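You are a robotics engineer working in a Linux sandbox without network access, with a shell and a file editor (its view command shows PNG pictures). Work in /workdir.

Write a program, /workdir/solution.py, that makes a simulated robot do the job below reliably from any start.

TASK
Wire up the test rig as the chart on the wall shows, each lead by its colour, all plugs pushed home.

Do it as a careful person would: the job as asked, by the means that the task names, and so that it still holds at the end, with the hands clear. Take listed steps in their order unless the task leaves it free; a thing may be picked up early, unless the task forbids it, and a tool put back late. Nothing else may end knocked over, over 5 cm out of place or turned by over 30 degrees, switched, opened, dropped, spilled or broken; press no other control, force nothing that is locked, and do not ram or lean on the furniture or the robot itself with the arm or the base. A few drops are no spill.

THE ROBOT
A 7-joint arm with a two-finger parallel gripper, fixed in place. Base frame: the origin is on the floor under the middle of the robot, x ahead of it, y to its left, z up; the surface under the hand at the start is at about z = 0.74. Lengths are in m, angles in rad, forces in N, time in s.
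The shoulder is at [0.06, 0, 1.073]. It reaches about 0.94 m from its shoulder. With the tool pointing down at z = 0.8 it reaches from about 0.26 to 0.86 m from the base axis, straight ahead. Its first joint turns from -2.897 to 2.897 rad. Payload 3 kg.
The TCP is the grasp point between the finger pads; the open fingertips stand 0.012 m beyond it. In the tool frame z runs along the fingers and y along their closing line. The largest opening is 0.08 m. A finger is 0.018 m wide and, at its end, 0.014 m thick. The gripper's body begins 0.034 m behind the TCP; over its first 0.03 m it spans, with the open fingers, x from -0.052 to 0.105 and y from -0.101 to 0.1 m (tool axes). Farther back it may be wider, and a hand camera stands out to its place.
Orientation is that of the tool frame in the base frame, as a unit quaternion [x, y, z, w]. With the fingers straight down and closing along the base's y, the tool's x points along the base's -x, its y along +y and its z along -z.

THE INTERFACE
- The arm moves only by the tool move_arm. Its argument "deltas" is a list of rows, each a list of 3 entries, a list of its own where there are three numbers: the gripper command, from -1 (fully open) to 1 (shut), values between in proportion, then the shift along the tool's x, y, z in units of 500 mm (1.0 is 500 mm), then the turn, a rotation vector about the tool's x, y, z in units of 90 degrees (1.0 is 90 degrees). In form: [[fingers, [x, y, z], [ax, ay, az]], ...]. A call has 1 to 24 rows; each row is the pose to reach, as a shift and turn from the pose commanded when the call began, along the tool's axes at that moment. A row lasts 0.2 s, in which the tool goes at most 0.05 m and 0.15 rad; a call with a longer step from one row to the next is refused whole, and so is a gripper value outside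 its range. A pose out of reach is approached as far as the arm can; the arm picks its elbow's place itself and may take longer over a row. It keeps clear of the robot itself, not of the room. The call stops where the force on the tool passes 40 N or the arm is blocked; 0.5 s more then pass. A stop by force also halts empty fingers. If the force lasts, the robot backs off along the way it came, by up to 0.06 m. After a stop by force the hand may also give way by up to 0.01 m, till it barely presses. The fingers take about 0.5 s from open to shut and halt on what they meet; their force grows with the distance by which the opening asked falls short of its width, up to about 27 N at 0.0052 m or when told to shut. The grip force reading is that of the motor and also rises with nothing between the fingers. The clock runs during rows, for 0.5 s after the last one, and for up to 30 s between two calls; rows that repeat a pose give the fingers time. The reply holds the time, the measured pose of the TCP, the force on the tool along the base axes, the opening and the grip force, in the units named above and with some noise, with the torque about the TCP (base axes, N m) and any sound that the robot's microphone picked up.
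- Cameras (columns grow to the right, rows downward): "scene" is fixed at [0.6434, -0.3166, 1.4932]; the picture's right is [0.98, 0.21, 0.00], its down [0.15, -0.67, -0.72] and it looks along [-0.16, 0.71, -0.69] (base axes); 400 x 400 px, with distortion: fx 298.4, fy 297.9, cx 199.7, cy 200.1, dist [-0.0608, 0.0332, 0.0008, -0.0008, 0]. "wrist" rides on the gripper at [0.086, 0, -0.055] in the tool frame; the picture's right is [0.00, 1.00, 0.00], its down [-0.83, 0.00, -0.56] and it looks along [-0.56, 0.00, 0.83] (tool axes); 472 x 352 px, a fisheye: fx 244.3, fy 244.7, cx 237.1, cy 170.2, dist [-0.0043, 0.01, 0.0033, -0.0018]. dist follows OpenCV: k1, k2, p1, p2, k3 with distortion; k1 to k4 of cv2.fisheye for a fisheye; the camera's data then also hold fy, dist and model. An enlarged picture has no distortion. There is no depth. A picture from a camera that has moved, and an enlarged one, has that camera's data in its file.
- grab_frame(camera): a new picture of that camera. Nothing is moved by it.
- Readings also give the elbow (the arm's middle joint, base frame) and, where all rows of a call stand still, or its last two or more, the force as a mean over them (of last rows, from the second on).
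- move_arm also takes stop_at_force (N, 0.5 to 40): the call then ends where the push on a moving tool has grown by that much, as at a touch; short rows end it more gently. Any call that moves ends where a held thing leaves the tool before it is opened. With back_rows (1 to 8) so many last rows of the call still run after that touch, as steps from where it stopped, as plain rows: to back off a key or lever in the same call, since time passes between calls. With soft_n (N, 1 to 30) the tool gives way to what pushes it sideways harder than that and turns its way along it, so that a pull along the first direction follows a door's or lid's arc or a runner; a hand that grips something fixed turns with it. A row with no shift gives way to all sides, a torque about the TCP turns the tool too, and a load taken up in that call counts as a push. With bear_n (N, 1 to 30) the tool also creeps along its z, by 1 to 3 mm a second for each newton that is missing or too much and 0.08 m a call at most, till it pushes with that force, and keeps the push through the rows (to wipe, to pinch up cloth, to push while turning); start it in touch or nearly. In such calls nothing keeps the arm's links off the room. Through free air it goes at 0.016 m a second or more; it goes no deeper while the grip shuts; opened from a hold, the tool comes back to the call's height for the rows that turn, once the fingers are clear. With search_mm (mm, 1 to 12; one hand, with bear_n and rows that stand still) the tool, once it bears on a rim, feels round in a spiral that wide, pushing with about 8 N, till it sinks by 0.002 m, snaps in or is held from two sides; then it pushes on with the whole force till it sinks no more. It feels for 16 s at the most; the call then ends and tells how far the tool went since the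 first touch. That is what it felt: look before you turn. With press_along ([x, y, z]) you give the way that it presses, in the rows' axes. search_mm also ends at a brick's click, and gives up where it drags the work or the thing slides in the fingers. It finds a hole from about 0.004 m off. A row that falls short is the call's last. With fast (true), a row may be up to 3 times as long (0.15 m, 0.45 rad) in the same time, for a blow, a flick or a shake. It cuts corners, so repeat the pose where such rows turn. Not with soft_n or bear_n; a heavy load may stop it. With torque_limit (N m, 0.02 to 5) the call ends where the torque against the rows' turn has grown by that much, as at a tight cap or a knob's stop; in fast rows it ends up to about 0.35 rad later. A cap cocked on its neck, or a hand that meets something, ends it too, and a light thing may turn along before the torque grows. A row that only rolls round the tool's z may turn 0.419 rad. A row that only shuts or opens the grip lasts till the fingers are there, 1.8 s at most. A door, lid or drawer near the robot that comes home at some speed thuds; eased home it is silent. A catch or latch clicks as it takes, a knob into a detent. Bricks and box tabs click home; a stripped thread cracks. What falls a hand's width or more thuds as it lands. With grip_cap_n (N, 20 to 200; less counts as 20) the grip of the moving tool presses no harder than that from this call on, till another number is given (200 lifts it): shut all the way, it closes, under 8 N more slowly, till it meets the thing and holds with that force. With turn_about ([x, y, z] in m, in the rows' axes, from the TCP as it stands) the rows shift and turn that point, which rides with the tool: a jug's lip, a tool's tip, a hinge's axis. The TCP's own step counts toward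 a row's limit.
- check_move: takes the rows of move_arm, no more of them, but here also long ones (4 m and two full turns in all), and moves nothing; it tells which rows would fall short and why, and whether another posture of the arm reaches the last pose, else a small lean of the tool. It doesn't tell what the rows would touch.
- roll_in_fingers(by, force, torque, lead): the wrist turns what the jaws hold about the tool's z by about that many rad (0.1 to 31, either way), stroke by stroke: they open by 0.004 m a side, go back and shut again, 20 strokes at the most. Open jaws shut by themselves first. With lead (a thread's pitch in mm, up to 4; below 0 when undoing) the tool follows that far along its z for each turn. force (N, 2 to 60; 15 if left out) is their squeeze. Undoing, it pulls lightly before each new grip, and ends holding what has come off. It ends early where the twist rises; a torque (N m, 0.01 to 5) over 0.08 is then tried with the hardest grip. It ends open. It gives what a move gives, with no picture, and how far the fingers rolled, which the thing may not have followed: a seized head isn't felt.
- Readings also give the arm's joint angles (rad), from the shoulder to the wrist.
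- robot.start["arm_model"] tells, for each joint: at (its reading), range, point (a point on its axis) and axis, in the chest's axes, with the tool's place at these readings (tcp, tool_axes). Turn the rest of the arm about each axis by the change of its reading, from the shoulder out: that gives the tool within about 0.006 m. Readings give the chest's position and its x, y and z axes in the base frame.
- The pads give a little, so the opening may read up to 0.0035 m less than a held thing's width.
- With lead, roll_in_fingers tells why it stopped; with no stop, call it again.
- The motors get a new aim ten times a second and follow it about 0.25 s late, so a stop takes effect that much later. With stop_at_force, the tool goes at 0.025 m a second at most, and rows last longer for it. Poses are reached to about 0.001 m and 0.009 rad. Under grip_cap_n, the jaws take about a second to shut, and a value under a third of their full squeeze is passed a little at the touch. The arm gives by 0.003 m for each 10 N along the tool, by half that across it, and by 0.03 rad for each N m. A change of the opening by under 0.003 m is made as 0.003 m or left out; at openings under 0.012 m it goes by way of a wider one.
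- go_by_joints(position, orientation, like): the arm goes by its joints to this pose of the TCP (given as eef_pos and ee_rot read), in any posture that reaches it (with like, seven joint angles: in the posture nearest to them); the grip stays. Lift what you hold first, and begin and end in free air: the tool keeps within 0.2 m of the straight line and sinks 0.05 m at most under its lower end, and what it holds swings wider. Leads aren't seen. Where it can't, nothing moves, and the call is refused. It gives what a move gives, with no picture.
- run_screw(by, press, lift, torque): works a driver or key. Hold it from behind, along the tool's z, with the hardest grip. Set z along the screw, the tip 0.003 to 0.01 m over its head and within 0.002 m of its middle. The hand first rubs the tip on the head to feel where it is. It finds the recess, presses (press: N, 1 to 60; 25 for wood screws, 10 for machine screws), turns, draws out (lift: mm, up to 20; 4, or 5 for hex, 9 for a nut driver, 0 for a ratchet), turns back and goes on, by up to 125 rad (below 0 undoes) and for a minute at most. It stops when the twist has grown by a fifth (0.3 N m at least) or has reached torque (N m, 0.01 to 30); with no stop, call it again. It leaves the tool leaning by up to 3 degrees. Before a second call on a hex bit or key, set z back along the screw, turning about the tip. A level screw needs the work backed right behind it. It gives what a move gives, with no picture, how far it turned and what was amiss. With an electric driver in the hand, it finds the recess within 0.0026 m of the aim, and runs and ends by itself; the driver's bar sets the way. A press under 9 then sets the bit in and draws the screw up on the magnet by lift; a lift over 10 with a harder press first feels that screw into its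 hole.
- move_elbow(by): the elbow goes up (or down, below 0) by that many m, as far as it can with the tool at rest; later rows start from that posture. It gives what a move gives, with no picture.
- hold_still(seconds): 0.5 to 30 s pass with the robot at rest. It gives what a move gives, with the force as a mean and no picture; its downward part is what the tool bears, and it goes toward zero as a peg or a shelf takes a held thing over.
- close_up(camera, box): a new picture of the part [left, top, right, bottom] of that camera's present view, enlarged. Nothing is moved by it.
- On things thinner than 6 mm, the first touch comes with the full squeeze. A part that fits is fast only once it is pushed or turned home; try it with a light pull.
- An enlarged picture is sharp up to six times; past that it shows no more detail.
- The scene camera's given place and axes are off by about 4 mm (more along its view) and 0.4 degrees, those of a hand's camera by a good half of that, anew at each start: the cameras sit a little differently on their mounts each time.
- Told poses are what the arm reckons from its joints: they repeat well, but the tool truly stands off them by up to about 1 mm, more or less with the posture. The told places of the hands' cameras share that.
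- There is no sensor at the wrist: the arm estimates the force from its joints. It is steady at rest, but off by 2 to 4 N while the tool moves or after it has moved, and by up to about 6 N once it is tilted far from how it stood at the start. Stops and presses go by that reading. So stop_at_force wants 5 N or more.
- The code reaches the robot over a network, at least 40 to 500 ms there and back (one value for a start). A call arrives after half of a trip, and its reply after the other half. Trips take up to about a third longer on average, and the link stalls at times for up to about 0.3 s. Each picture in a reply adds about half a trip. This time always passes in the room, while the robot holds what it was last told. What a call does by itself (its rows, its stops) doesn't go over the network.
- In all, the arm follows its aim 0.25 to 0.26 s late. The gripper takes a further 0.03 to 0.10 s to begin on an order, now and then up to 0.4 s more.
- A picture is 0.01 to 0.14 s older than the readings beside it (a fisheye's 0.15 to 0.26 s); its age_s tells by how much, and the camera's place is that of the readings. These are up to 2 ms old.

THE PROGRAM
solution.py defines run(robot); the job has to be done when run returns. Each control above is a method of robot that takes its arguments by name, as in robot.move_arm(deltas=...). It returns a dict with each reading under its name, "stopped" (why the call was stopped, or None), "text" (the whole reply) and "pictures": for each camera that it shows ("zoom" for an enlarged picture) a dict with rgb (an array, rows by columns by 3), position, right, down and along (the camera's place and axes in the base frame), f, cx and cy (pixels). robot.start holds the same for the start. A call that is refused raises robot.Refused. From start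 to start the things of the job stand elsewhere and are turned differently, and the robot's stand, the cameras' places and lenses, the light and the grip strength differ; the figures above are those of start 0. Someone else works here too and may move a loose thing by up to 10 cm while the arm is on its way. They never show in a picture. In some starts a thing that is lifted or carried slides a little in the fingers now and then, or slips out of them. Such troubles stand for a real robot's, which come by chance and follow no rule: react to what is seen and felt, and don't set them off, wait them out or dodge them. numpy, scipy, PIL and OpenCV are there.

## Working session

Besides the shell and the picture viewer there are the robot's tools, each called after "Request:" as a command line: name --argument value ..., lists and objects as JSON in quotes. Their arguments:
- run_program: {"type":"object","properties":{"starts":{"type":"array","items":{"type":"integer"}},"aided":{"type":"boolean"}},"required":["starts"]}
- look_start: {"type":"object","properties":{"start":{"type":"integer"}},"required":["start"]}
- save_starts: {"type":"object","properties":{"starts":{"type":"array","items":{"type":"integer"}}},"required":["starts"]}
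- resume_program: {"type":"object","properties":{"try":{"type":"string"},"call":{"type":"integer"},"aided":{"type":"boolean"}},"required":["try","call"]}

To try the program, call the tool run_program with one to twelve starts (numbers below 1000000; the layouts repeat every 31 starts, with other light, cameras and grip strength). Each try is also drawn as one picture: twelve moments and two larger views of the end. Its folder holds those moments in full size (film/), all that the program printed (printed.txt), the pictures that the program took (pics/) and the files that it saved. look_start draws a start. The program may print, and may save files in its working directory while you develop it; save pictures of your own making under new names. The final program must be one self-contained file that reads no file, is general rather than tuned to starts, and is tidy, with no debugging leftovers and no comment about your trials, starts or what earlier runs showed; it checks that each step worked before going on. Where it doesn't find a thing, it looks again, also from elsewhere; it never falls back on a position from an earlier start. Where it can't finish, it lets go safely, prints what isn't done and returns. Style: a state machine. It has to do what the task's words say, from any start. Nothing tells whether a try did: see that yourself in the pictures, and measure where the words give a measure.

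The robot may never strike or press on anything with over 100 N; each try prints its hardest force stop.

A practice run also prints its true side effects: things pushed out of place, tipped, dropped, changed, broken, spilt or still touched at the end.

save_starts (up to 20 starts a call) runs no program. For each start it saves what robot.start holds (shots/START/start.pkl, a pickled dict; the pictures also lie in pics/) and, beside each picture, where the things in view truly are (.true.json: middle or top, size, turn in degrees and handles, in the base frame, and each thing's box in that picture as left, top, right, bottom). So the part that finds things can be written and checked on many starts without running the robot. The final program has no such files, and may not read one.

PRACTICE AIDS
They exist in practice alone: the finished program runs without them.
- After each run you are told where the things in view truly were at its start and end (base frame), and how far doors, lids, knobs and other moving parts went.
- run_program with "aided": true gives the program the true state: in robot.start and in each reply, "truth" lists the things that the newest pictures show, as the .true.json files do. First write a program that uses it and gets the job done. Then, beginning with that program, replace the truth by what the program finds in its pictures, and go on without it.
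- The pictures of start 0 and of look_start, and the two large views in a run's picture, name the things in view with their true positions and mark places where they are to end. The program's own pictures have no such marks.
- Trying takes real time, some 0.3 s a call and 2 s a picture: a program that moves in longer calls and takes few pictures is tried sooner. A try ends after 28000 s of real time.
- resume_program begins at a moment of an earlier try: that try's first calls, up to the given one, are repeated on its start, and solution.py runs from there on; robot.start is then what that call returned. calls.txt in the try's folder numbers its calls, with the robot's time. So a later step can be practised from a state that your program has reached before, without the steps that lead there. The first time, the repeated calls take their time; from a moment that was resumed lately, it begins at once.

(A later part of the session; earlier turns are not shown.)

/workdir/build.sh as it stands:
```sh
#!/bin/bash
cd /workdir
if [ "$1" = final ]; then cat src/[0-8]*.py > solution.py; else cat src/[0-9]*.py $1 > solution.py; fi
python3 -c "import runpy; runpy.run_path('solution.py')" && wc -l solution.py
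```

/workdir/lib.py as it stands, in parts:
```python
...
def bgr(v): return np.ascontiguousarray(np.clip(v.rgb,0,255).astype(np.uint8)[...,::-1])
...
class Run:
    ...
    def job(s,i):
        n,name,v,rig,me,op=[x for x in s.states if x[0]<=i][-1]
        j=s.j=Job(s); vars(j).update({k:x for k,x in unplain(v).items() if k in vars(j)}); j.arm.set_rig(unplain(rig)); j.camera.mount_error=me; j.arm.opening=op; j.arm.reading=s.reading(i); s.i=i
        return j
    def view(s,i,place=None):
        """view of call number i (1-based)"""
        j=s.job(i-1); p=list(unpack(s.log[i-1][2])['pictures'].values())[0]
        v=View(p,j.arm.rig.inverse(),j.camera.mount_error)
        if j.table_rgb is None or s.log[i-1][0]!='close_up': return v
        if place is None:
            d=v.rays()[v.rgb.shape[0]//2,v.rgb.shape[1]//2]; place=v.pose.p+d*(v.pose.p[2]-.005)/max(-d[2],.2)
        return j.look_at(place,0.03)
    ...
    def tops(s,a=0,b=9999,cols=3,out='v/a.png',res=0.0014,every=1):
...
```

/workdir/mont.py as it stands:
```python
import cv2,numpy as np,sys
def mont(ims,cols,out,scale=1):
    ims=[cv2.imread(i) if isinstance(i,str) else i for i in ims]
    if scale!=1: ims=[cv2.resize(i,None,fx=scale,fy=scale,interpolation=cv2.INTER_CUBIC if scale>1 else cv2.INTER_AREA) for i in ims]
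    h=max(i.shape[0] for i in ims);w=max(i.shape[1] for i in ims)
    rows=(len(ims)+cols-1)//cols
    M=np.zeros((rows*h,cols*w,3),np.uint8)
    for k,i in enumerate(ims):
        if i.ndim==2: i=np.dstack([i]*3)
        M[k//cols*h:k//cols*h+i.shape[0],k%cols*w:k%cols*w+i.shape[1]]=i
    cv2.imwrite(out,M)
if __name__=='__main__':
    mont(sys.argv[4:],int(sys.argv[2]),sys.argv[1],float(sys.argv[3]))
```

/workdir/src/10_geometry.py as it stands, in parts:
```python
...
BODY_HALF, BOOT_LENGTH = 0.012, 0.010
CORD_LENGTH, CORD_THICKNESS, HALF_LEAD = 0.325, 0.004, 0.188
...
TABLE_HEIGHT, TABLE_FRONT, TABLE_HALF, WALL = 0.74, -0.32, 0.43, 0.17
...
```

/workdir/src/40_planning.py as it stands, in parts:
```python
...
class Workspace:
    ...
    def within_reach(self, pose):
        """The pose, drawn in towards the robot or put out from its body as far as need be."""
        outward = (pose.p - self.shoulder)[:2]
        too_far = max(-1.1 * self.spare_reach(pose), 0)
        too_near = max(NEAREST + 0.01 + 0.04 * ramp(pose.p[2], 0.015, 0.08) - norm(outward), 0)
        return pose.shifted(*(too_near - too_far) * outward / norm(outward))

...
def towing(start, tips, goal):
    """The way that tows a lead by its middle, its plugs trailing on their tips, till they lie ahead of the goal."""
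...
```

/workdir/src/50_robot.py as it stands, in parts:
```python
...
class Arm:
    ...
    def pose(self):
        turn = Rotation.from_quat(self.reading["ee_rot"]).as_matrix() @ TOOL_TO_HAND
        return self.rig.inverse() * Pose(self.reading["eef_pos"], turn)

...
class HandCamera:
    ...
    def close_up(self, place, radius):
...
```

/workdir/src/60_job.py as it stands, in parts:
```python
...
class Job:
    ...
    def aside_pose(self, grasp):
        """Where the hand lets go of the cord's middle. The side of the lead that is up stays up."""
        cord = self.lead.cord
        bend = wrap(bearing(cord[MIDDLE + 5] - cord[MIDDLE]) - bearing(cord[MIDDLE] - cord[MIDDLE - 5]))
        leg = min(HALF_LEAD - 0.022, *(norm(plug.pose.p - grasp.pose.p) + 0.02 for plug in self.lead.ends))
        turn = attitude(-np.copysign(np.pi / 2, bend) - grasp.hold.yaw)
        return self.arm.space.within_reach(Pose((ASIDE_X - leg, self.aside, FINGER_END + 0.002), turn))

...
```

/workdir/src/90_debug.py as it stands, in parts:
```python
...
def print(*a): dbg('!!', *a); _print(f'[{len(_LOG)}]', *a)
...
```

```bash
cd /workdir && cat lib.py src/90_debug.py posture.py; ls runs | tail -8
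```

```text
import glob,pickle,time,json,sys,os
for _f in sorted(glob.glob('/workdir/src/[0-8]*.py')):
    exec(compile(open(_f).read(),_f,'exec'))
from mont import mont
np.set_printoptions(precision=4,suppress=True,linewidth=170)
def load(path):
    d=json.load(open(path.replace('.png','.json'))); d['rgb']=cv2.imread(path)[...,::-1].copy(); return d
FLIP=np.diag([-1.,1,-1])
def hand_of(r): return Pose(r['eef_pos'],Rotation.from_quat(r['ee_rot']).as_matrix()@FLIP)
def bgr(v): return np.ascontiguousarray(np.clip(v.rgb,0,255).astype(np.uint8)[...,::-1])
def draw(im,v,plug,col=(255,255,0),scale=1):
    for part in PLUG_PARTS[plug.kind]:
        h=cv2.convexHull((((v.project(plug.pose(part))+.5)*scale-.5)*16).astype(np.int32))
        cv2.polylines(im,[h],True,col,1,cv2.LINE_AA,4)
    return im
def unplain(v):
    if isinstance(v,tuple) and v and isinstance(v[0],str) and v[0].startswith('#'):
        n=v[0][1:]
        if n=='Pose': return Pose(v[1],v[2])
        if n in('dict','Counter'): return eval(n)({unplain(k):unplain(x) for k,x in v[1]})
        try: return globals()[n](*[unplain(x) for x in v[1:]])
        except Exception: return None
    if isinstance(v,list): return [unplain(x) for x in v]
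    return v
def unpack(r):
    r=dict(r)
    if r.get('pictures'): r['pictures']={c:dict(p,rgb=cv2.imdecode(np.frombuffer(p['rgb'],np.uint8),1)[...,::-1]) for c,p in r['pictures'].items()}
    return r
class Run:
    class Refused(Exception): pass
    def __init__(s,name):
        d=s.dir='runs/'+name
        st,s.states,s.fits=pickle.load(open(d+'/a_states.pkl','rb')); s.start=unpack(st)
        s.log=[x for f in sorted(glob.glob(d+'/log*.pkl')) for x in pickle.load(open(f,'rb'))]; s.i=0; s.states.append((len(s.log),"end",*s.states[-1][2:]))
    def __getattr__(s,name):
        def call(**kw):
            if name=='move_arm':
                if s.log[s.i][0]==name: s.i+=1
                return s.reading(s.i)
            while s.log[s.i][0]!=name: s.i+=1
            s.j.arm.reading=s.reading(s.i)
            s.i+=1; return unpack(s.log[s.i-1][2])
        return call
    def reading(s,i): return ([s.start]+[l[2] for l in s.log[:i] if l[0] in ('move_arm','go_by_joints')])[-1]
    def job(s,i):
        n,name,v,rig,me,op=[x for x in s.states if x[0]<=i][-1]
        j=s.j=Job(s); vars(j).update({k:x for k,x in unplain(v).items() if k in vars(j)}); j.arm.set_rig(unplain(rig)); j.camera.mount_error=me; j.arm.opening=op; j.arm.reading=s.reading(i); s.i=i
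        return j
    def view(s,i,place=None):
        """view of call number i (1-based)"""
        j=s.job(i-1); p=list(unpack(s.log[i-1][2])['pictures'].values())[0]
        v=View(p,j.arm.rig.inverse(),j.camera.mount_error)
        if j.table_rgb is None or s.log[i-1][0]!='close_up': return v
        if place is None:
            d=v.rays()[v.rgb.shape[0]//2,v.rgb.shape[1]//2]; place=v.pose.p+d*(v.pose.p[2]-.005)/max(-d[2],.2)
        return j.look_at(place,0.03)
    def show(s,a,b,cols=5,scale=0.7,out='v/a.png'):
        ims=[]
        for i in (range(a,b+1) if isinstance(a,int) else a):
            if i<=len(s.log) and s.log[i-1][0] in ('close_up','grab_frame'):
                v=s.view(i); im=bgr(v)
                for n,k,p in s.fits:
                    if n==i and unplain(p).match>.4: draw(im,v,unplain(p))
                cv2.putText(im,f"{i} {[x for x in s.states if x[0]<i][-1][1]}",(4,22),0,.7,(255,255,255),2); ims.append(im)
        mont(ims,min(cols,len(ims)),out,scale)
    def tops(s,a=0,b=9999,cols=3,out='v/a.png',res=0.0014,every=1):
        ims=[]; xs=np.arange(0.02,-0.36,-res); ys=np.arange(0.45,-0.45,-res); P=points(xs[:,None],ys,0.008)
        for k,x in enumerate(s.states[:-1]):
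            if x[1]=='survey' and a<=x[0]<=b:
                j=s.job(x[0]); im=np.zeros(P.shape); W=np.zeros(P.shape[:2])+1e-9
                for i in range(x[0],s.states[k+1][0]):
                    if s.log[i][0]=='close_up':
                        v=View(unpack(s.log[i][2])['pictures']['zoom'],j.arm.rig.inverse(),j.camera.mount_error); w=v.shows(P)&(W<.5); im+=v.at(v.rgb,P)*w[...,None]; W+=w
                if W.max()<.5: continue
                im=np.ascontiguousarray(np.clip(im/W[...,None]*120/j.table_rgb,0,255).astype(np.uint8)[...,::-1]); n=unplain(s.states[min(k+2,len(s.states)-1)][2])
                px=lambda p:(int((0.45-p[1])/res),int((0.02-p[0])/res))
                if n.get('plug'): cv2.arrowedLine(im,px(n['plug'].pose.p),px((-.005,n['socket'].y) if n.get('aside') is None else (-.33,n['aside'])),(255,255,0),1,cv2.LINE_AA,0,0.04)
                cv2.putText(im,str(x[0]),(4,im.shape[0]-8),0,.7,(255,255,255),2); ims.append(im)
        mont(ims[::every],cols,out)
def survey_of(r,k=0):
    """plugs and maps of the k-th survey of a run"""
    idx=[i for i,x in enumerate(r.states) if x[1]=='survey'][k]; n=r.states[idx][0]; j=r.job(n)
    found=[]; paint={c:0 for c in (*LEAD_HUES,'white')}; things=0
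    for y in (0.3,0,-0.3):
        middle=np.array([-0.15,y,0]); v=j.look_at(middle,0.17)
        things=np.maximum(things,v.at(v.things,MAP))
        for c in paint: paint[c]=np.maximum(paint[c],v.at(v.paint[c]*v.before_rig,MAP))
        for c,kind in {j.wiring[s]:s.kind for s in j.wiring if s not in j.seated}.items(): found+=find_plugs(v,c,kind,middle,0.19)
    return j,distinct(found),paint,things


# ======================= development shim
import pickle as _pickle, time as _time, traceback as _tb
np.set_printoptions(precision=1, suppress=True, linewidth=170)
_LOG = []
_LINES = []
_print = print
def dbg(*a): _LINES.append(' '.join(str(x) for x in a))
def print(*a): dbg('!!', *a); _print(f'[{len(_LOG)}]', *a)
def _ps(p): return f"{p.p*1000} {np.degrees([p.yaw,p.pitch,p.roll])}"
def _pl(p): return None if p is None else f"{p.colour} {_ps(p.pose)} m={p.match:.2f}"
class _Rec:
    def __init__(s, robot): s._r = robot; s.start = robot.start; s.Refused = robot.Refused
    def __getattr__(s, name):
        def call(**kw):
            r = getattr(s._r, name)(**kw)
            _LOG.append((name, kw, _pack(r)))
            if name == 'move_arm' and (r['stopped'] or 'heard' in r['text'] or _JOB.state in ('push',)):
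                _JOB.arm.reading = r
                dbg('     mv', len(_LOG), _ps(_JOB.arm.pose), 'F', _JOB.arm.force, 'w', r['grip_width'], (r['stopped'] or '')[:70], [l for l in r['text'].splitlines() if l.startswith('heard')])
            return r
        return call
def _pack(r):
    r = {k: v for k, v in r.items() if k != 'truth'}
    if r.get('pictures'):
        r['pictures'] = {c: dict(p, rgb=cv2.imencode('.jpg', np.asarray(p['rgb'])[..., ::-1], [cv2.IMWRITE_JPEG_QUALITY, 90, cv2.IMWRITE_JPEG_SAMPLING_FACTOR, cv2.IMWRITE_JPEG_SAMPLING_FACTOR_444])[1].tobytes()) for c, p in r['pictures'].items()}
    return r
_STATES = []
def _wrap_state(name):
    f = getattr(Job, name)
    def g(self):
        self.state = name
        _STATES.append((len(_LOG), name, _plain({k: v for k, v in vars(self).items() if k not in ('robot', 'arm', 'camera', 'taken')}), _plain(self.arm.rig), self.camera.mount_error, self.arm.opening))
        dbg(f"[{len(_LOG)}] t={self.arm.reading['t']:.0f} {name}")
        n = f(self)
        if name == 'calibrate': dbg('   mount', self.camera.mount_error * 1000, self.table_rgb)
        if name in ('find_rig', 'face_rig', 'measure_rig'): dbg('   rig', _ps(self.arm.rig))
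        if name == 'choose': dbg('   ->', _pl(self.plug), 'socket', SOCKETS.index(self.socket), 'aside', self.aside, 'under', self.lead.under, [(p.colour, round(float(p.match), 2)) for l in self.leads for p in l.ends if p.match < .62])
        if name == 'take_cord' and self.grasp: dbg('   cord grasp', _ps(self.grasp.pose), f'cost {self.grasp.cost:.0f} w {self.arm.width}')
        if name == 'inspect' and n is State.GRIP:
            g_ = self.grasp; dbg('   plug', _pl(self.plug)); dbg('   grasp', _ps(g_.pose), 'hold', _ps(g_.hold), f'gap {(g_.opening-g_.width)*500:.1f} cost {g_.cost:.0f}')
        if name in ('grip', 'lift', 'carry') and self.hold: dbg('   hold', _ps(self.hold), 'w', self.arm.width)
        if n is State.PUSH: dbg('   hole home', _ps(self.home))
        return n
    setattr(Job, name, g)
def _plain(v):
    if isinstance(v, Pose): return ('#Pose', v.p, v.R)
    if isinstance(v, tuple) and hasattr(v, '_fields'): return ('#' + type(v).__name__, *[_plain(x) for x in v])
    if isinstance(v, dict): return ('#' + type(v).__name__, [(_plain(k), _plain(x)) for k, x in v.items()])
    if isinstance(v, list) or (isinstance(v, tuple) and v and hasattr(v[0], '_fields')): return [_plain(x) for x in v]
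    if isinstance(v, (View, IntEnum)): return None
    return v
for _s in State:
    if _s is not State.DONE: _wrap_state(_s.name.lower())
_FITS = []
_fit = fit_plug
def fit_plug(views, guesses, freedom, reach=0.004):
    p = _fit(views, guesses, freedom, reach)
    _FITS.append((len(_LOG), len(views), _plain(p)))
    if _JOB.state not in ('survey', 'inspect'): dbg('     fit', len(_LOG), _pl(p), 'd', _ps(guesses[0].pose.inverse() * p.pose))
    return p
def run(robot):
    global _JOB
    _JOB = Job(_Rec(robot)); _JOB.state = ''
    t0 = _time.time()
    try:
        if 'prepare' in globals(): prepare(_JOB)
        _JOB.run()
    except Exception:
        print(_tb.format_exc()[-700:])
    _print(f"t={_JOB.arm.reading['t']:.0f} real={_time.time()-t0:.0f} cpu={_time.process_time():.0f} calls={len(_LOG)}")
    open('debug.txt', 'w').write('\n'.join(_LINES) + '\n')
    _pickle.dump((_pack(robot.start), _STATES, _FITS), open('a_states.pkl', 'wb'))
    for k in range(0, len(_LOG), 150): _pickle.dump(_LOG[k:k + 150], open(f'log{k // 150:02d}.pkl', 'wb'))
_unwind = Arm.unwind
def _uw(s):
    a = s.reading['joint angles']; _unwind(s); print('unwind', a[:3], s.reading['joint angles'][:3], s.reading['stopped']); dbg(s.reading['text'])
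Arm.unwind = _uw
from lib import *
import re
for d in sorted(x for b in sys.argv[1:] for x in glob.glob(f'runs/{b}_*')):
    r=Run(d[5:]); j=r.job(100); key=[k for k in r.start if 'joint' in k][0]
    J=np.array([r.reading(x[0])[key] for x in r.states if x[1]=='choose'])
    out=[]
    for i,(n,kw,x) in enumerate(r.log):
        m=re.search(r'\(row \d+: (.{22}).*?short by ([0-9.]+)',x['text']) if n=='move_arm' else None
        if m and float(m[2])>0.002: out.append(f"{i+1}:{[s for s in r.states if s[0]<=i][-1][1]}:{m[1][:16]}:{m[2]}")
    print(d[5:],np.round(j.arm.space.shoulder[:2],2),'j1',np.round([J[:,0].min(),J[:,0].max()],1),'j3',np.round([J[:,2].min(),J[:,2].max()],1),len(out),out[:3])
print(key)
027_start56
027_start57
028_start50
028_start62
028_start65
028_start81
028_start85
028_start86
```

```bash
cd /workdir && cat > /tmp/d.py <<'E'
import sys; sys.path.insert(0,'/workdir')
from lib import *
r=Run('028_start85'); j=r.job(277)
print(j.arm.space.shoulder, j.arm.rig.p, np.degrees(j.arm.rig.yaw), TABLE_FRONT, HALF_LEAD)
print([ (p.pose.p, np.degrees(p.pose.yaw)) for p in j.lead.ends])
tips = np.mean([plug.pose((BODY_HALF, 0, 0))[:2] for plug in j.lead.ends], 0)
for p in towing(j.arm.pose,tips,j.aside_pose(j.grasp)): print('way',p.p,j.arm.space.within_reach(p).p,np.degrees(p.yaw).round())
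for i in range(276,291):
    n,kw,x=r.log[i]
    if n!='move_arm': continue
    j.arm.reading=x; p=j.arm.pose
    print(i+1,len(kw['deltas']),p.p,np.degrees([p.yaw,p.pitch,p.roll]).round(),j.arm.force,x['grip_width'],x['joint angles'],x['stopped'],[l[:140] for l in x['text'].splitlines() if 'short' in l or 'heard' in l])
E
python3 /tmp/d.py; ls runs/028_start85 runs/028_start85/film; sed -n 1,75p src/10_geometry.py
```

```text
[-0.6268 -0.026   0.3335] [0.4846 0.4618 0.7395] 45.03049672156008 -0.32 0.188
[(array([-0.0916, -0.024 ,  0.0055]), np.float64(32.72747650243726)), (array([-0.2114,  0.0962,  0.0055]), np.float64(21.373022574006253))]
way [-0.2633 -0.0549  0.0135] [-0.2633 -0.0549  0.0135] -36.0
way [-0.259  -0.0515  0.063 ] [-0.259  -0.0515  0.063 ] -36.0
way [-0.2463 -0.0415  0.109 ] [-0.2463 -0.0415  0.109 ] -36.0
way [-0.2261 -0.0257  0.1483] [-0.2261 -0.0257  0.1483] -36.0
way [-0.2673  0.0757  0.1494] [-0.2673  0.0757  0.1494] -90.0
way [-0.3238  0.0909  0.1494] [-0.3238  0.0909  0.1494] -90.0
way [-0.3248  0.0568  0.1494] [-0.3248  0.0568  0.1494] -90.0
way [-0.3549  0.0568  0.1101] [-0.3398  0.0614  0.1101] -90.0
way [-0.3738  0.0568  0.064 ] [-0.351   0.0643  0.064 ] -90.0
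way [-0.3803  0.0568  0.0145] [-0.3803  0.0568  0.0145] -90.0
277 1 [-0.2633 -0.0549  0.0135] [-36.  -0.   0.] [ 0.1414 -0.0001  0.5   ] 0.0028 [0.836, 0.353, -0.038, 2.756, 0.379, 0.04, 0.265] None []
278 1 [-0.2633 -0.0549  0.0135] [-36.  -0.   0.] [0.2122 0.0706 0.4   ] 0.0028 [0.836, 0.353, -0.038, 2.756, 0.379, 0.04, 0.265] None []
279 4 [-0.2599 -0.0511  0.0623] [-36.  -0.   0.] [ 0.8482 -0.7076 -0.6   ] 0.0028 [1.021, 0.164, -0.248, 2.801, 0.222, 0.188, 0.401] None []
280 4 [-0.2459 -0.0417  0.1099] [-36.  -0.   0.] [-0.0001 -0.1414 -0.7   ] 0.0028 [1.07, 0.005, -0.323, 2.784, 0.009, 0.356, 0.583] None []
281 4 [-0.2256 -0.0252  0.148 ] [-36.  -0.   0.] [-0.2117  0.7779 -0.7   ] 0.0028 [1.073, -0.075, -0.293, 2.721, -0.044, 0.496, 0.663] None []
282 9 [-0.2674  0.0752  0.1486] [-90.   0.   0.] [0.9194 0.3531 0.    ] 0.0028 [1.162, -0.148, -0.108, 2.812, -0.045, 0.475, 1.881] None []
283 4 [-0.3234  0.0917  0.1495] [-90.   0.  -0.] [ 1.3432 -0.4957 -0.1   ] 0.0028 [1.189, -0.291, -0.04, 2.955, -0.028, 0.48, 1.962] None []
284 3 [-0.325   0.0567  0.15  ] [-90.   0.  -0.] [ 0.2113 -1.6265  0.4   ] 0.0028 [1.122, -0.335, -0.086, 2.993, -0.066, 0.485, 1.885] None []
285 3 [-0.3399  0.0612  0.1098] [-90.   0.  -0.] [-0.7775  0.6368  1.4   ] 0.0028 [1.248, -0.197, -0.213, 3.033, -0.143, 0.305, 1.962] None []
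286 4 [-0.3494  0.0643  0.07  ] [-90.  -0.  -0.] [-0.1412  0.4243  0.7   ] 0.0028 [2.503, -0.037, -1.489, 3.032, -0.251, 0.12, 2.049] None ['out of reach, approached as far as the arm can: row 3 (row 3: joint 4, 7 at its end (1 is at the shoulder); short by 0.006 m and 0.0 rad)']
287 4 [-0.3502  0.0642  0.0674] [-90.  -0.  -0.] [-1.1312  0.2834  0.9   ] 0.0028 [2.85, -0.037, -1.838, 3.032, -0.257, 0.11, 2.053] None ['out of reach, approached as far as the arm can: row 1 (row 1: joint 1, 4, 7 at its end (1 is at the shoulder); short by 0.019 m and 0.0 rad)']
288 1 [-0.3503  0.0642  0.0674] [-90.  -0.  -0.] [-1.0605  0.2127  0.9   ] 0.0126 [2.847, -0.037, -1.834, 3.033, -0.257, 0.108, 2.054] None []
289 4 [-0.3502  0.0643  0.0692] [-90.  -0.  -0.] [-0.5655  0.4246 -0.5   ] 0.0126 [2.601, -0.042, -1.6, 3.032, -0.302, 0.119, 2.086] None ['out of reach, approached as far as the arm can: row 1 (row 1: joint 4, 7 at its end (1 is at the shoulder); short by 0.013 m and 0.0 rad)', 'heard: thud, thud']
290 14 [-0.1036  0.0006  0.3023] [  0. -17.  -0.] [-0.4943  1.2023 -0.4   ] 0.0801 [2.728, -0.651, -1.662, 1.897, -0.543, 1.527, 0.478] None []
291 5 [-0.2502  0.0001  0.3001] [0. 0. 0.] [ 0.0004  0.7071 -1.6   ] 0.0801 [1.929, -0.89, -0.974, 2.595, -0.744, 1.25, 0.674] None []
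runs/028_start85:
a_states.pkl
calls.txt
debug.txt
film
film.png
log00.pkl
log01.pkl
log02.pkl
log03.pkl
log04.pkl
pics
printed.txt
solution.py

runs/028_start85/film:
00_0s.png
01_27s.png
02_68s.png
03_114s.png
04_160s.png
05_222s.png
06_276s.png
07_381s.png
08_527s.png
09_654s.png
10_766s.png
11_882s.png
"""Wire up the test rig as its wall chart shows.

The program finds the rig, reads the chart and then takes the plugs one by one: it
inspects a plug, grips it, checks it in the hand, pushes it into its socket till it
snaps and looks whether it is home. Job holds the state machine.

Rig frame: origin on the table under the middle of the socket row, x into the
sockets, y to the left, z up. Hand frame: origin at the TCP, x away from the hand
camera, y along the closing line, z towards the wrist. Plug frame: origin in the
middle of the body, x towards the tip, y across its width. Units are m, rad and N.
"""
from collections import Counter, namedtuple
from contextlib import suppress
from enum import IntEnum
from itertools import permutations, product

import cv2
import numpy as np
from scipy.optimize import least_squares, minimize
from scipy.spatial.transform import Rotation

# ---------------------------------------------------------------- the equipment

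# Cross-sections are (width, height, corner radius).
Kind = namedtuple("Kind", "body tip tip_length tip_paint hole")
ROUND = Kind((0.011, 0.011, 0.0025), (0.0055, 0.0055, 0.0027), 0.0095, None, (0.0066, 0.0066, 0.0033))
WIDE = Kind((0.018, 0.011, 0.001), (0.0138, 0.0066, 0.0005), 0.008, "amber", (0.0148, 0.0074, 0.0))
SMALL = Kind((0.013, 0.010, 0.001), (0.008, 0.003, 0.0005), 0.0075, "black", (0.0092, 0.004, 0.0))
BODY_HALF, BOOT_LENGTH = 0.012, 0.010
CORD_LENGTH, CORD_THICKNESS, HALF_LEAD = 0.325, 0.004, 0.188

HUES = {"red": 2, "orange": 22, "amber": 39, "yellow": 49, "green": 137, "blue": 218, "purple": 272}
LEAD_HUES = tuple(name for name in HUES if name != "amber")

# The units from left to right: paint (if it is a bright one), width, height of the fittings on top and sockets.
UNITS = ((None, 0.044, 0.068, (ROUND,)), ("purple", 0.080, 0.055, (ROUND, ROUND)),
         ("blue", 0.056, 0.064, (WIDE,)), ("green", 0.120, 0.061, (ROUND, WIDE, WIDE)),
         (None, 0.052, 0.077, (WIDE,)), ("red", 0.120, 0.055, (WIDE, WIDE, SMALL)),
         (None, 0.046, 0.067, (SMALL,)), (None, 0.080, 0.046, (SMALL, SMALL)))
UNIT_GAP, UNIT_DEPTH, UNIT_TOP, ROW_HALF = 0.022, 0.085, 0.044, 0.377
SOCKET_PITCH, SOCKET_HEIGHT = 0.040, 0.023
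BOARD_FRONT, BOARD_TOP = -0.005, 0.010
TABLE_HEIGHT, TABLE_FRONT, TABLE_HALF, WALL = 0.74, -0.32, 0.43, 0.17

SHOULDER = np.array([0.06, 0.0, 1.073])
ARM_LENGTH, NEAREST, WRIST_ABOVE, WRIST_ASIDE = 0.7175, 0.25, 0.2068, 0.088
SWING_RANGE = (-1.9, 2.4)
EASY_POSTURE = (-0.3, 0.0, 2.5, 0.0, 0.9, 0.0)   # joints 2 to 7
FINGER_HALF, FINGER_THICKNESS, FINGER_END, PAD_THICKNESS = 0.009, 0.014, 0.0125, 0.0095
MAX_OPENING = 0.08
CAMERA_IN_HAND = np.array([-0.086, 0.0, 0.055])
ARM_STIFFNESS = 3000

Socket = namedtuple("Socket", "y kind")


def lay_out_row():
    """The sockets from left to right, (middle, width) of each brightly painted unit, and the fittings' boxes."""
    sockets, painted, fittings, edge = [], {}, [], ROW_HALF
    for paint, width, height, kinds in UNITS:
        middle = edge - width / 2
        if paint:
            painted[paint] = (middle, width)
        sockets += [Socket(middle + ((len(kinds) - 1) / 2 - i) * SOCKET_PITCH, kind)
                    for i, kind in enumerate(kinds)]
        fittings.append(((0.033, edge - width, -1), (WALL, edge, height)))
        edge -= width + UNIT_GAP
    return sockets, painted, fittings


SOCKETS, PAINTED_UNITS, FITTINGS = lay_out_row()

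# Boxes that the hand keeps out of, as (lowest corner, highest corner).
FIXTURES = (*FITTINGS,
            ((BOARD_FRONT, -0.4, -1), (WALL, 0.4, BOARD_TOP)),
```

```bash
cd /workdir && cp solution.py old/solution_028_debug.py && cat > solution.py <<'E'
def run(robot):
    robot.grab_frame(camera="scene")
    robot.close_up(camera="scene", box=[0,120,200,320])
    robot.grab_frame(camera="wrist")
    raise SystemError("probe only")
E
sed -n 283,290p runs/028_start85/calls.txt | cut -c1-150
```

```text
283 418.7 s move_arm
284 421.1 s move_arm
285 423.7 s move_arm
286 426.3 s move_arm
287 427.4 s move_arm
288 428.5 s move_arm
289 429.6 s move_arm
290 433.5 s move_arm
```

Request:
resume_program --try "028_start85" --call 287

```text
start 85: the program crashed; ended at 429 s after 3 calls; force stops 0; side effects: rig red lead is still touched; picture: runs/029_start85/film.png
truly, at the start (base frame, m): green lead middle [0.118, 0.394, 0.742]; green plug middle [0.148, 0.499, 0.746], turned -28.0 degrees; green plug middle [0.195, 0.47, 0.745], turned -32.0 degrees; purple lead middle [0.137, 0.485, 0.742]; purple plug middle [0.213, 0.56, 0.745], turned -59.0 degrees; purple plug middle [0.24, 0.516, 0.745], turned -59.0 degrees; orange lead middle [0.298, 0.452, 0.742]; orange plug middle [0.375, 0.527, 0.745], turned -60.0 degrees; orange plug middle [0.401, 0.481, 0.745], turned -60.0 degrees; red lead middle [0.373, 0.299, 0.744]; red plug middle [0.388, 0.408, 0.745], turned -20.0 degrees; red plug middle [0.414, 0.388, 0.746], turned -6.0 degrees; yellow lead middle [0.448, 0.3, 0.744]; yellow plug middle [0.52, 0.377, 0.745], turned -59.0 degrees; yellow plug middle [0.55, 0.335, 0.745], turned -58.0 degrees; blue lead middle [0.516, 0.206, 0.742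]
truly, at the end (base frame, m): green lead middle [0.118, 0.394, 0.742]; green plug middle [0.148, 0.499, 0.746], turned -28.0 degrees; green plug middle [0.195, 0.47, 0.745], turned -32.0 degrees; purple lead middle [0.137, 0.485, 0.742]; purple plug middle [0.213, 0.56, 0.745], turned -59.0 degrees; purple plug middle [0.24, 0.516, 0.745], turned -59.0 degrees; orange lead middle [0.297, 0.455, 0.742]; orange plug middle [0.375, 0.527, 0.745], turned -60.0 degrees; orange plug middle [0.401, 0.481, 0.745], turned -60.0 degrees; red lead middle [0.203, 0.277, 0.745]; red plug middle [0.247, 0.39, 0.745], turned -41.0 degrees; red plug middle [0.221, 0.24, 0.627], turned -44.0 degrees; yellow lead middle [0.468, 0.326, 0.751]; yellow plug middle [0.506, 0.43, 0.763], turned -45.0 degrees; yellow plug middle [0.582, 0.354, 0.763], turned -46.0 degrees; blue lead middle [0.623, 0.171, 0.752]
Traceback (most recent call last):
  File "solution.py", line 5, in run
    raise SystemError("probe only")
SystemError: probe only
```

```bash
cd /workdir && ./build.sh >/dev/null; ls runs/029_start85/pics; rm -f v/a.png; python3 -c "
from lib import *
ims=[cv2.resize(cv2.imread(f),(500,500)) for f in sorted(glob.glob('runs/029_start85/pics/*.png'))][-3:]
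r=Run('028_start85'); r.tops(268,268,1,'v/b.png',0.001)
ims.append(cv2.resize(bgr(r.view(274 if r.log[273][0]=='close_up' else 273)),(500,500)))
mont(ims,4,'v/a.png',0.8)"
```

```text
330_scene.json
330_scene.png
331_zoom.json
331_zoom.png
332_wrist.json
332_wrist.png
```

View /workdir/v/a.png

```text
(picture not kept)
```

View /workdir/v/b.png

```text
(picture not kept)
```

```bash
cd /workdir && cat src/30_plugs.py | sed -n 1,200p; grep -n "def classify" -A42 src/20_pictures.py; cat ed.py mkres.py build.sh
```

```text
# ---------------------------------------------------------------- plugs in pictures

# match is the share of the plug's outline that was found where the pose puts it.
Plug = namedtuple("Plug", "colour kind pose match")
Edges = namedtuple("Edges", "part offset strength hidden slope")
Clutter = namedtuple("Clutter", "flat high thick")

# How freely a fit may shift and turn a plug along and about its own axes.
LYING = np.array([0.01, 0.01, 0.0003, 0.01, 0.02, 0.3])
ON_EDGE = np.array([0.01, 0.0003, 0.01, 0.01, 0.3, 0.02])
ANYHOW = np.array([0.01, 0.01, 0.005, 0.2, 0.2, 0.3])
GRIPPED = np.array([0.002, 0.001, 0.0006, 0.005, 0.1, 0.01])
SEATED = np.array([0.005, 0.001, 0.0001, 0.005, 0.01, 0.01])


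def contour(view, plug):
    """For each part: its paint, points of its visible outline (plug frame) and their normals in the picture."""
    parts = PLUG_PARTS[plug.kind]
    corners = [view.project(plug.pose(part)) for part in parts]
    eye = plug.pose.inverse()(view.pose.p)[0]
    nearer = {1: eye < -BODY_HALF, 2: eye > BODY_HALF}
    for index, paint in enumerate((plug.colour, "black", plug.kind.tip_paint)):
        if paint is None:
            continue
        order, normals = outline(corners[index])
        starts, ends = parts[index][order], parts[index][np.roll(order, -1)]
        lengths = norm(np.roll(corners[index][order], -1, 0) - corners[index][order], axis=1) + 1e-9
        count = 20 if index else 56
        along = (np.arange(count) + 0.5) / count * lengths.sum()
        side = np.searchsorted(np.cumsum(lengths), along)
        back = (np.cumsum(lengths)[side] - along) / lengths[side]
        local = ends[side] + (starts - ends)[side] * back[:, None]
        pixels = view.project(plug.pose(local))
        visible = np.all((pixels > 2) & (pixels < np.array(view.rgb.shape[1::-1]) - 3), 1)
        covers = [k for k in nearer if nearer[k]] if index == 0 else [] if nearer[index] else [0]
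        for k in covers:
            visible &= depth_inside(corners[k], pixels) < -1
        yield index, paint, local[visible], normals[side][visible]


def measure_edges(view, plug, reach, foreign):
    """Seek a plug's edges across its outline.

    Returns for each point of the outline its part, the edge's offset and strength, whether
    another lead hides it, and how the offset changes with the plug's shift and turn.
    """
    offsets = np.linspace(-reach, reach, 41)
    metre = view.focal[0] / max(view.pose.inverse()(plug.pose.p)[2], 0.02)
    lip = max(0.0004 * metre, 1.2)
    found = []
    for index, paint, local, normals in contour(view, plug):
        pixels = view.project(plug.pose(local))
        line = pixels[:, None] + normals[:, None] * offsets[:, None] * metre
        out = normals[:, None] * lip
        inner, outer = (sum(sample(view.edges[paint], line + sign * k * out) for k in (0.35, 1)) / 2 for sign in (-1, 1))
        fall = (inner - outer) * (1 - sample(foreign, line + 1.5 * out, 1.0))
        best = np.argmax(np.tanh(1.5 * fall) * (1 - 0.35 * (offsets / reach) ** 2), 1)
        slope = np.stack([np.sum((view.project(plug.pose(local + axis * 1e-4)) - pixels) * normals, 1)
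                          for axis in np.eye(3)], 1) / (1e-4 * metre)
        hidden = np.maximum(sample(foreign, pixels - out[:, 0]), sample(foreign, pixels + 1.5 * out[:, 0])) > 0.4
        found.append((np.full(len(local), index), offsets[best], ramp(fall[np.arange(len(local)), best], 0.1, 0.35),
                      hidden, np.hstack([slope, np.cross(local, slope)])))
    return Edges(*(np.concatenate(column) for column in zip(*found)))


def outline_match(view, plug, foreign):
    """The share of a plug's outline that lies on edges of the picture."""
    part, offset, strength, hidden, _ = measure_edges(view, plug, 0.002, foreign)
    hit = np.where(hidden, 0.5, strength * ramp(np.abs(offset), 0.0011, 0.0005))
    body, ends = hit[part == 0], hit[part > 0]
    return 0.65 * body.sum() / max(len(body), 40) + 0.35 * ends.sum() / max(len(ends), 10)


def fit_plug(views, guesses, freedom, reach=0.004):
    """Fit each guess at a plug to the edges in the views; returns the one that matches best.

    Each view after the first may be a little out of place.
    """
    foreign = [view.foreign(guesses[0].colour) for view in views]
    freedom = np.r_[freedom, np.full(3 * len(views) - 3, 0.0004)]
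    shares = [np.eye(6, len(freedom)) for _ in views]
    for k, share in enumerate(shares[1:]):
        share[:3, 6 + 3 * k:9 + 3 * k] = np.eye(3)
    fits = []
    for guess in guesses:
        plugs, change = [guess] * len(views), np.zeros(len(freedom))
        for span in np.geomspace(reach, 0.001, 7):
            edges = [measure_edges(view, plug, span, mask) for view, plug, mask in zip(views, plugs, foreign)]
            offset = np.concatenate([edge.offset for edge in edges])
            strength = np.concatenate([edge.strength for edge in edges])
            slope = np.vstack([edge.slope @ share for edge, share in zip(edges, shares)])
            step = np.zeros(len(freedom))
            for _ in range(3):
                weight = strength / (1 + ((offset - slope @ step) / (0.3 * span)) ** 2) / 0.001 ** 2
                step = np.linalg.solve(slope.T * weight @ slope + np.diag(freedom ** -2.0),
                                       slope.T * weight @ offset - change / freedom ** 2)
            change = change + step
            plugs = [guess._replace(pose=guess.pose.varied(share @ change)) for share in shares]
        fits.append(plugs[0]._replace(match=np.mean(list(map(outline_match, views, plugs, foreign)))))
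    return max(fits, key=lambda plug: plug.match)


def distinct(plugs):
    """The plugs, best match first, without those that repeat a better one."""
    kept = []
    for plug in sorted(plugs, key=lambda plug: -plug.match):
        if all(norm(plug.pose.p - other.pose.p) > 0.0095 for other in kept):
            kept.append(plug)
    return kept


def find_plugs(view, colour, kind, middle, radius):
    """The loose plugs of one colour that lie round a place on the table."""
    width, height, _ = kind.body
    span = np.arange(-radius, radius, 0.001)
    plane = points(middle[0] + span[:, None], middle[1] + span, 0.7 * height)
    own = view.paint[colour] * view.before_rig
    foreign = view.foreign(colour)
    mask = view.at(own, plane) > 0.5
    mask |= morph(mask, cv2.MORPH_CLOSE, 9) & (view.at(foreign, plane) > 0.2)
    thick = cv2.distanceTransform(morph(mask, cv2.MORPH_CLOSE, 3).astype(np.uint8), cv2.DIST_L2, 3) > 3.6
    places = plane[::2, ::2][thick[::2, ::2]]
    places = places[(places[:, 0] > TABLE_FRONT - 0.01) & (np.abs(places[:, 1]) < TABLE_HALF + 0.01)]
    places = places[::len(places) // 800 + 1]
    if not len(places):
        return []

    yaws = np.radians(np.arange(0, 360, 10))
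    turns = np.array([attitude(yaw) for yaw in yaws])

    def share(image, xs, ys):
        local = points(np.array(xs)[:, None], ys, 0).reshape(-1, 3)
        return view.at(image, places[:, None, None] + local @ turns.transpose(0, 2, 1)).mean(-1)

    lengthwise = np.linspace(-0.010, 0.010, 5)
    score = (2 * share(own + 0.7 * foreign, lengthwise, np.array([-0.36, 0, 0.36]) * width)
             + share(view.paint["black"] * view.before_rig + 0.4 * foreign, [-0.015, -0.0175, -0.020], [-0.001, 0.001])
             + share(own, [-0.026, -0.029, -0.032], [-0.001, 0.001])
             - share(own, lengthwise, [-width / 2 - 0.004, width / 2 + 0.004])
             - share(own, [0.016, 0.025, 0.029, 0.033], [-0.001, 0.001]))
    plugs = []
    while score.max() > 1.7 and len(plugs) < 4:
        k, turn = np.unravel_index(score.argmax(), score.shape)
        x, y, _ = places[k]
        plug = fit_plug([view], [Plug(colour, kind, Pose((x, y, height / 2), turns[turn]), 0)], LYING)
        if plug.match < 0.85 and width > height:
            on_edge = Plug(colour, kind, Pose((x, y, width / 2), attitude(yaws[turn], 0, np.pi / 2)), 0)
            plug = max(plug, fit_plug([view], [on_edge], ON_EDGE), key=lambda fit: fit.match)
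        if plug.match < 0.7:
            plug = max(plug, fit_plug([view], [plug], ANYHOW), key=lambda fit: fit.match)
        plugs.append(plug)
        off = (places - places[k]) @ turns[turn]
        score[(np.abs(off[:, 0]) < 0.02) & (np.abs(off[:, 1]) < width / 2 + 0.003)] = 0
    return distinct(plug for plug in plugs if plug.match > 0.45)


def find_clutter(views, plug):
    """What lies round a plug, as far as the views agree on it.

    Returns square millimetres of the table, in the plug's level frame, under things that lie
    flat, under things that stand as high as the plug or higher, and under other plugs.
    """
    span = np.arange(-0.048, 0.0485, 0.001)
    x, y = np.meshgrid(span, span, indexing="ij")
    level = Pose((*plug.pose.p[:2], 0), attitude(plug.pose.yaw))
    space = level(points(x[..., None], y[..., None], np.r_[0.002, np.arange(0.008, 0.031, 0.002)]))
    possible, seen = True, 0
    for view in views:
        itself = view.silhouette(plug.pose(part) for part in PLUG_PARTS[plug.kind])
        border = int(0.0016 * view.focal[0] / norm(plug.pose.p - view.pose.p))
        other = np.where(morph(itself, cv2.MORPH_DILATE, 2 * border + 1), view.foreign(plug.colour), view.things)
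        pixels = view.project(space)
        possible = possible & (sample(np.maximum(view.things, view.hidden | itself), pixels, 1.0) > 0.5)
        seen = seen + (sample(other, pixels) > 0.5)
    filled = possible & (seen >= min(2, len(views)))
    own_cord = (x < -BODY_HALF - BOOT_LENGTH) & (np.abs(y) < 0.004)
    high = filled[..., 1:].any(-1)
    cells = np.stack([x, y], -1)
    return Clutter(cells[filled[..., 0] & ~own_cord], cells[high & ~own_cord],
                   cells[morph(filled[..., 1], cv2.MORPH_OPEN, 9)])


def with_seated(clutter, plug, seated):
    """The clutter round a plug, with the plugs that stand out of the rig added to it."""
    level = Pose(plug.pose.p, attitude(plug.pose.yaw)).inverse()
    cells = [level(other.pose(points(np.arange(-0.024, BODY_HALF, 0.001)[:, None],
                                     np.arange(-0.5, 0.55, 0.1) * other.kind.body[0], 0))).reshape(-1, 3)[:, :2]
             for other in seated if norm(other.pose.p - plug.pose.p) < 0.08]
    return clutter._replace(thick=np.vstack([clutter.thick, *cells]))


def resting_guesses(plug):
    """A plug as found, and at its place lying flat, on edge or propped up on a cord."""
    width, height, _ = plug.kind.body
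    rests = [(height / 2, 0), (height / 2 + 0.002, -0.3), (height / 2 + 0.002, 0.3)]
    if width > height:
        rests.append((width / 2, np.pi / 2))
    return [plug] + [plug._replace(pose=Pose((*plug.pose.p[:2], z), attitude(plug.pose.yaw, 0, roll))) for z, roll in rests]


87:    def classify(self, table_rgb, distance, known_solids):
88-        """Sort the pixels of a close-up, given in the rig frame, by their paint."""
89-        rgb = blur(self.rgb / table_rgb, 0.7)
90-        colourful, self.paint = hue_maps(rgb)
91-        rays = self.rays()
92-        ground = self.pose.p + rays * self.pose.p[2] / np.maximum(-rays[..., 2:], 1e-3)
93-        self.hidden = self.silhouette(known_solids)
94-        self.before_rig = (ground[..., 0] < BOARD_FRONT - 0.001) & ~self.hidden
95-        table = self.before_rig & (ground[..., 0] > TABLE_FRONT + 0.006) & (abs(ground[..., 1]) < TABLE_HALF - 0.006)
96-
97-        light = rgb.max(2) + 0.02
98-        coarse, grey = light[::4, ::4], (table & (colourful < 0.1))[::4, ::4]
99-        sigma, bare = min(0.012 / distance * self.focal[0] / 4, 25), grey
100-        for _ in range(3):
101-            level = (blur(coarse * bare, sigma) + 0.002) / (blur(bare, sigma) + 0.002)
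102-            bare = grey & (coarse > 0.75 * level) & (coarse < 1.15 * level)
103-        contrast = np.log(light / cv2.resize(level, light.shape[::-1]))
104-
105-        self.paint["white"] = ramp(contrast, 0.12, 0.26) * (1 - colourful)
106-        self.paint["black"] = ramp(contrast, -0.5, -0.85) * (1 - colourful)
107-        self.edges = dict(self.paint, white=2.5 * ramp(contrast, -0.45, 0.55) * (1 - colourful),
108-                          black=1.5 * ramp(contrast, -0.25, -1.2))
109-        self.things = np.max(list(self.paint.values()), 0) * self.before_rig
110-
111-    def foreign(self, colour):
112-        """Where leads of other colours than this one show in front of the table."""
113-        others = np.max([self.paint[name] for name in (*LEAD_HUES, "white") if name != colour], 0)
114-        return np.clip(others - self.paint[colour] - self.paint["amber"], 0, 1) * self.before_rig
115-
116-
117-# ---------------------------------------------------------------- hand camera, rig and chart
118-
119-
120-def find_mount_error(view, opening):
121-    """How far the hand camera sits off its told place, along its own axes, or None.
122-
123-    The view is given in the hand frame. Its marks are the two points at the fingers'
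124-    ends where the black pads meet the white fingers.
125-    """
126-    step, mark_y, mark_z = 0.0001, opening / 2 + PAD_THICKNESS, -0.010
127-    ys, zs = mark_y + np.arange(-0.015, 0.015, step), np.arange(0.018, -0.026, -step)
128-    seen = []
129-    for side in (-1, 1):
import glob
def sub(a,b,n=1):
    hits=[f for f in glob.glob('/workdir/src/*.py') if a in open(f).read()]
    tot=sum(open(f).read().count(a) for f in hits)
    assert tot==n,(tot,a)
    for f in hits:
        s=open(f).read(); open(f,'w').write(s.replace(a,b))
def between(a,b,new):
    hits=[f for f in glob.glob('/workdir/src/[0-8]*.py') if a in open(f).read()]
    assert len(hits)==1,(hits,a)
    s=open(hits[0]).read(); assert s.count(a)==1,a
    i=s.index(a); k=s.index(b,i+1) if b else len(s); open(hits[0],'w').write(s[:i]+new+s[k:])
from lib import *
r=Run(sys.argv[1]); j=r.job(int(sys.argv[2]))
open('exp/res.py','w').write(f'''
def prepare(job):
    job.arm.set_rig(Pose({j.arm.rig.p.tolist()}, np.array({j.arm.rig.R.tolist()})))
    job.camera.mount_error=np.array({list(map(float,j.camera.mount_error))}); job.table_rgb=np.float32({list(map(float,j.table_rgb))})
    job.wiring=dict(zip(SOCKETS,{[j.wiring[s] for s in SOCKETS]}))
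    job.seated={{SOCKETS[i]:Plug(job.wiring[SOCKETS[i]],SOCKETS[i].kind,home_pose(SOCKETS[i]),np.inf) for i in {[SOCKETS.index(s) for s in j.seated]}}}
    Job.find_rig=lambda s: State.SURVEY
_init=HandCamera.__init__
def _i(s,robot,arm):
    robot.start=dict(robot.start,pictures=robot.grab_frame(camera='wrist')['pictures']); _init(s,robot,arm)
HandCamera.__init__=_i
''')
#!/bin/bash
cd /workdir
if [ "$1" = final ]; then cat src/[0-8]*.py > solution.py; else cat src/[0-9]*.py $1 > solution.py; fi
python3 -c "import runpy; runpy.run_path('solution.py')" && wc -l solution.py
```

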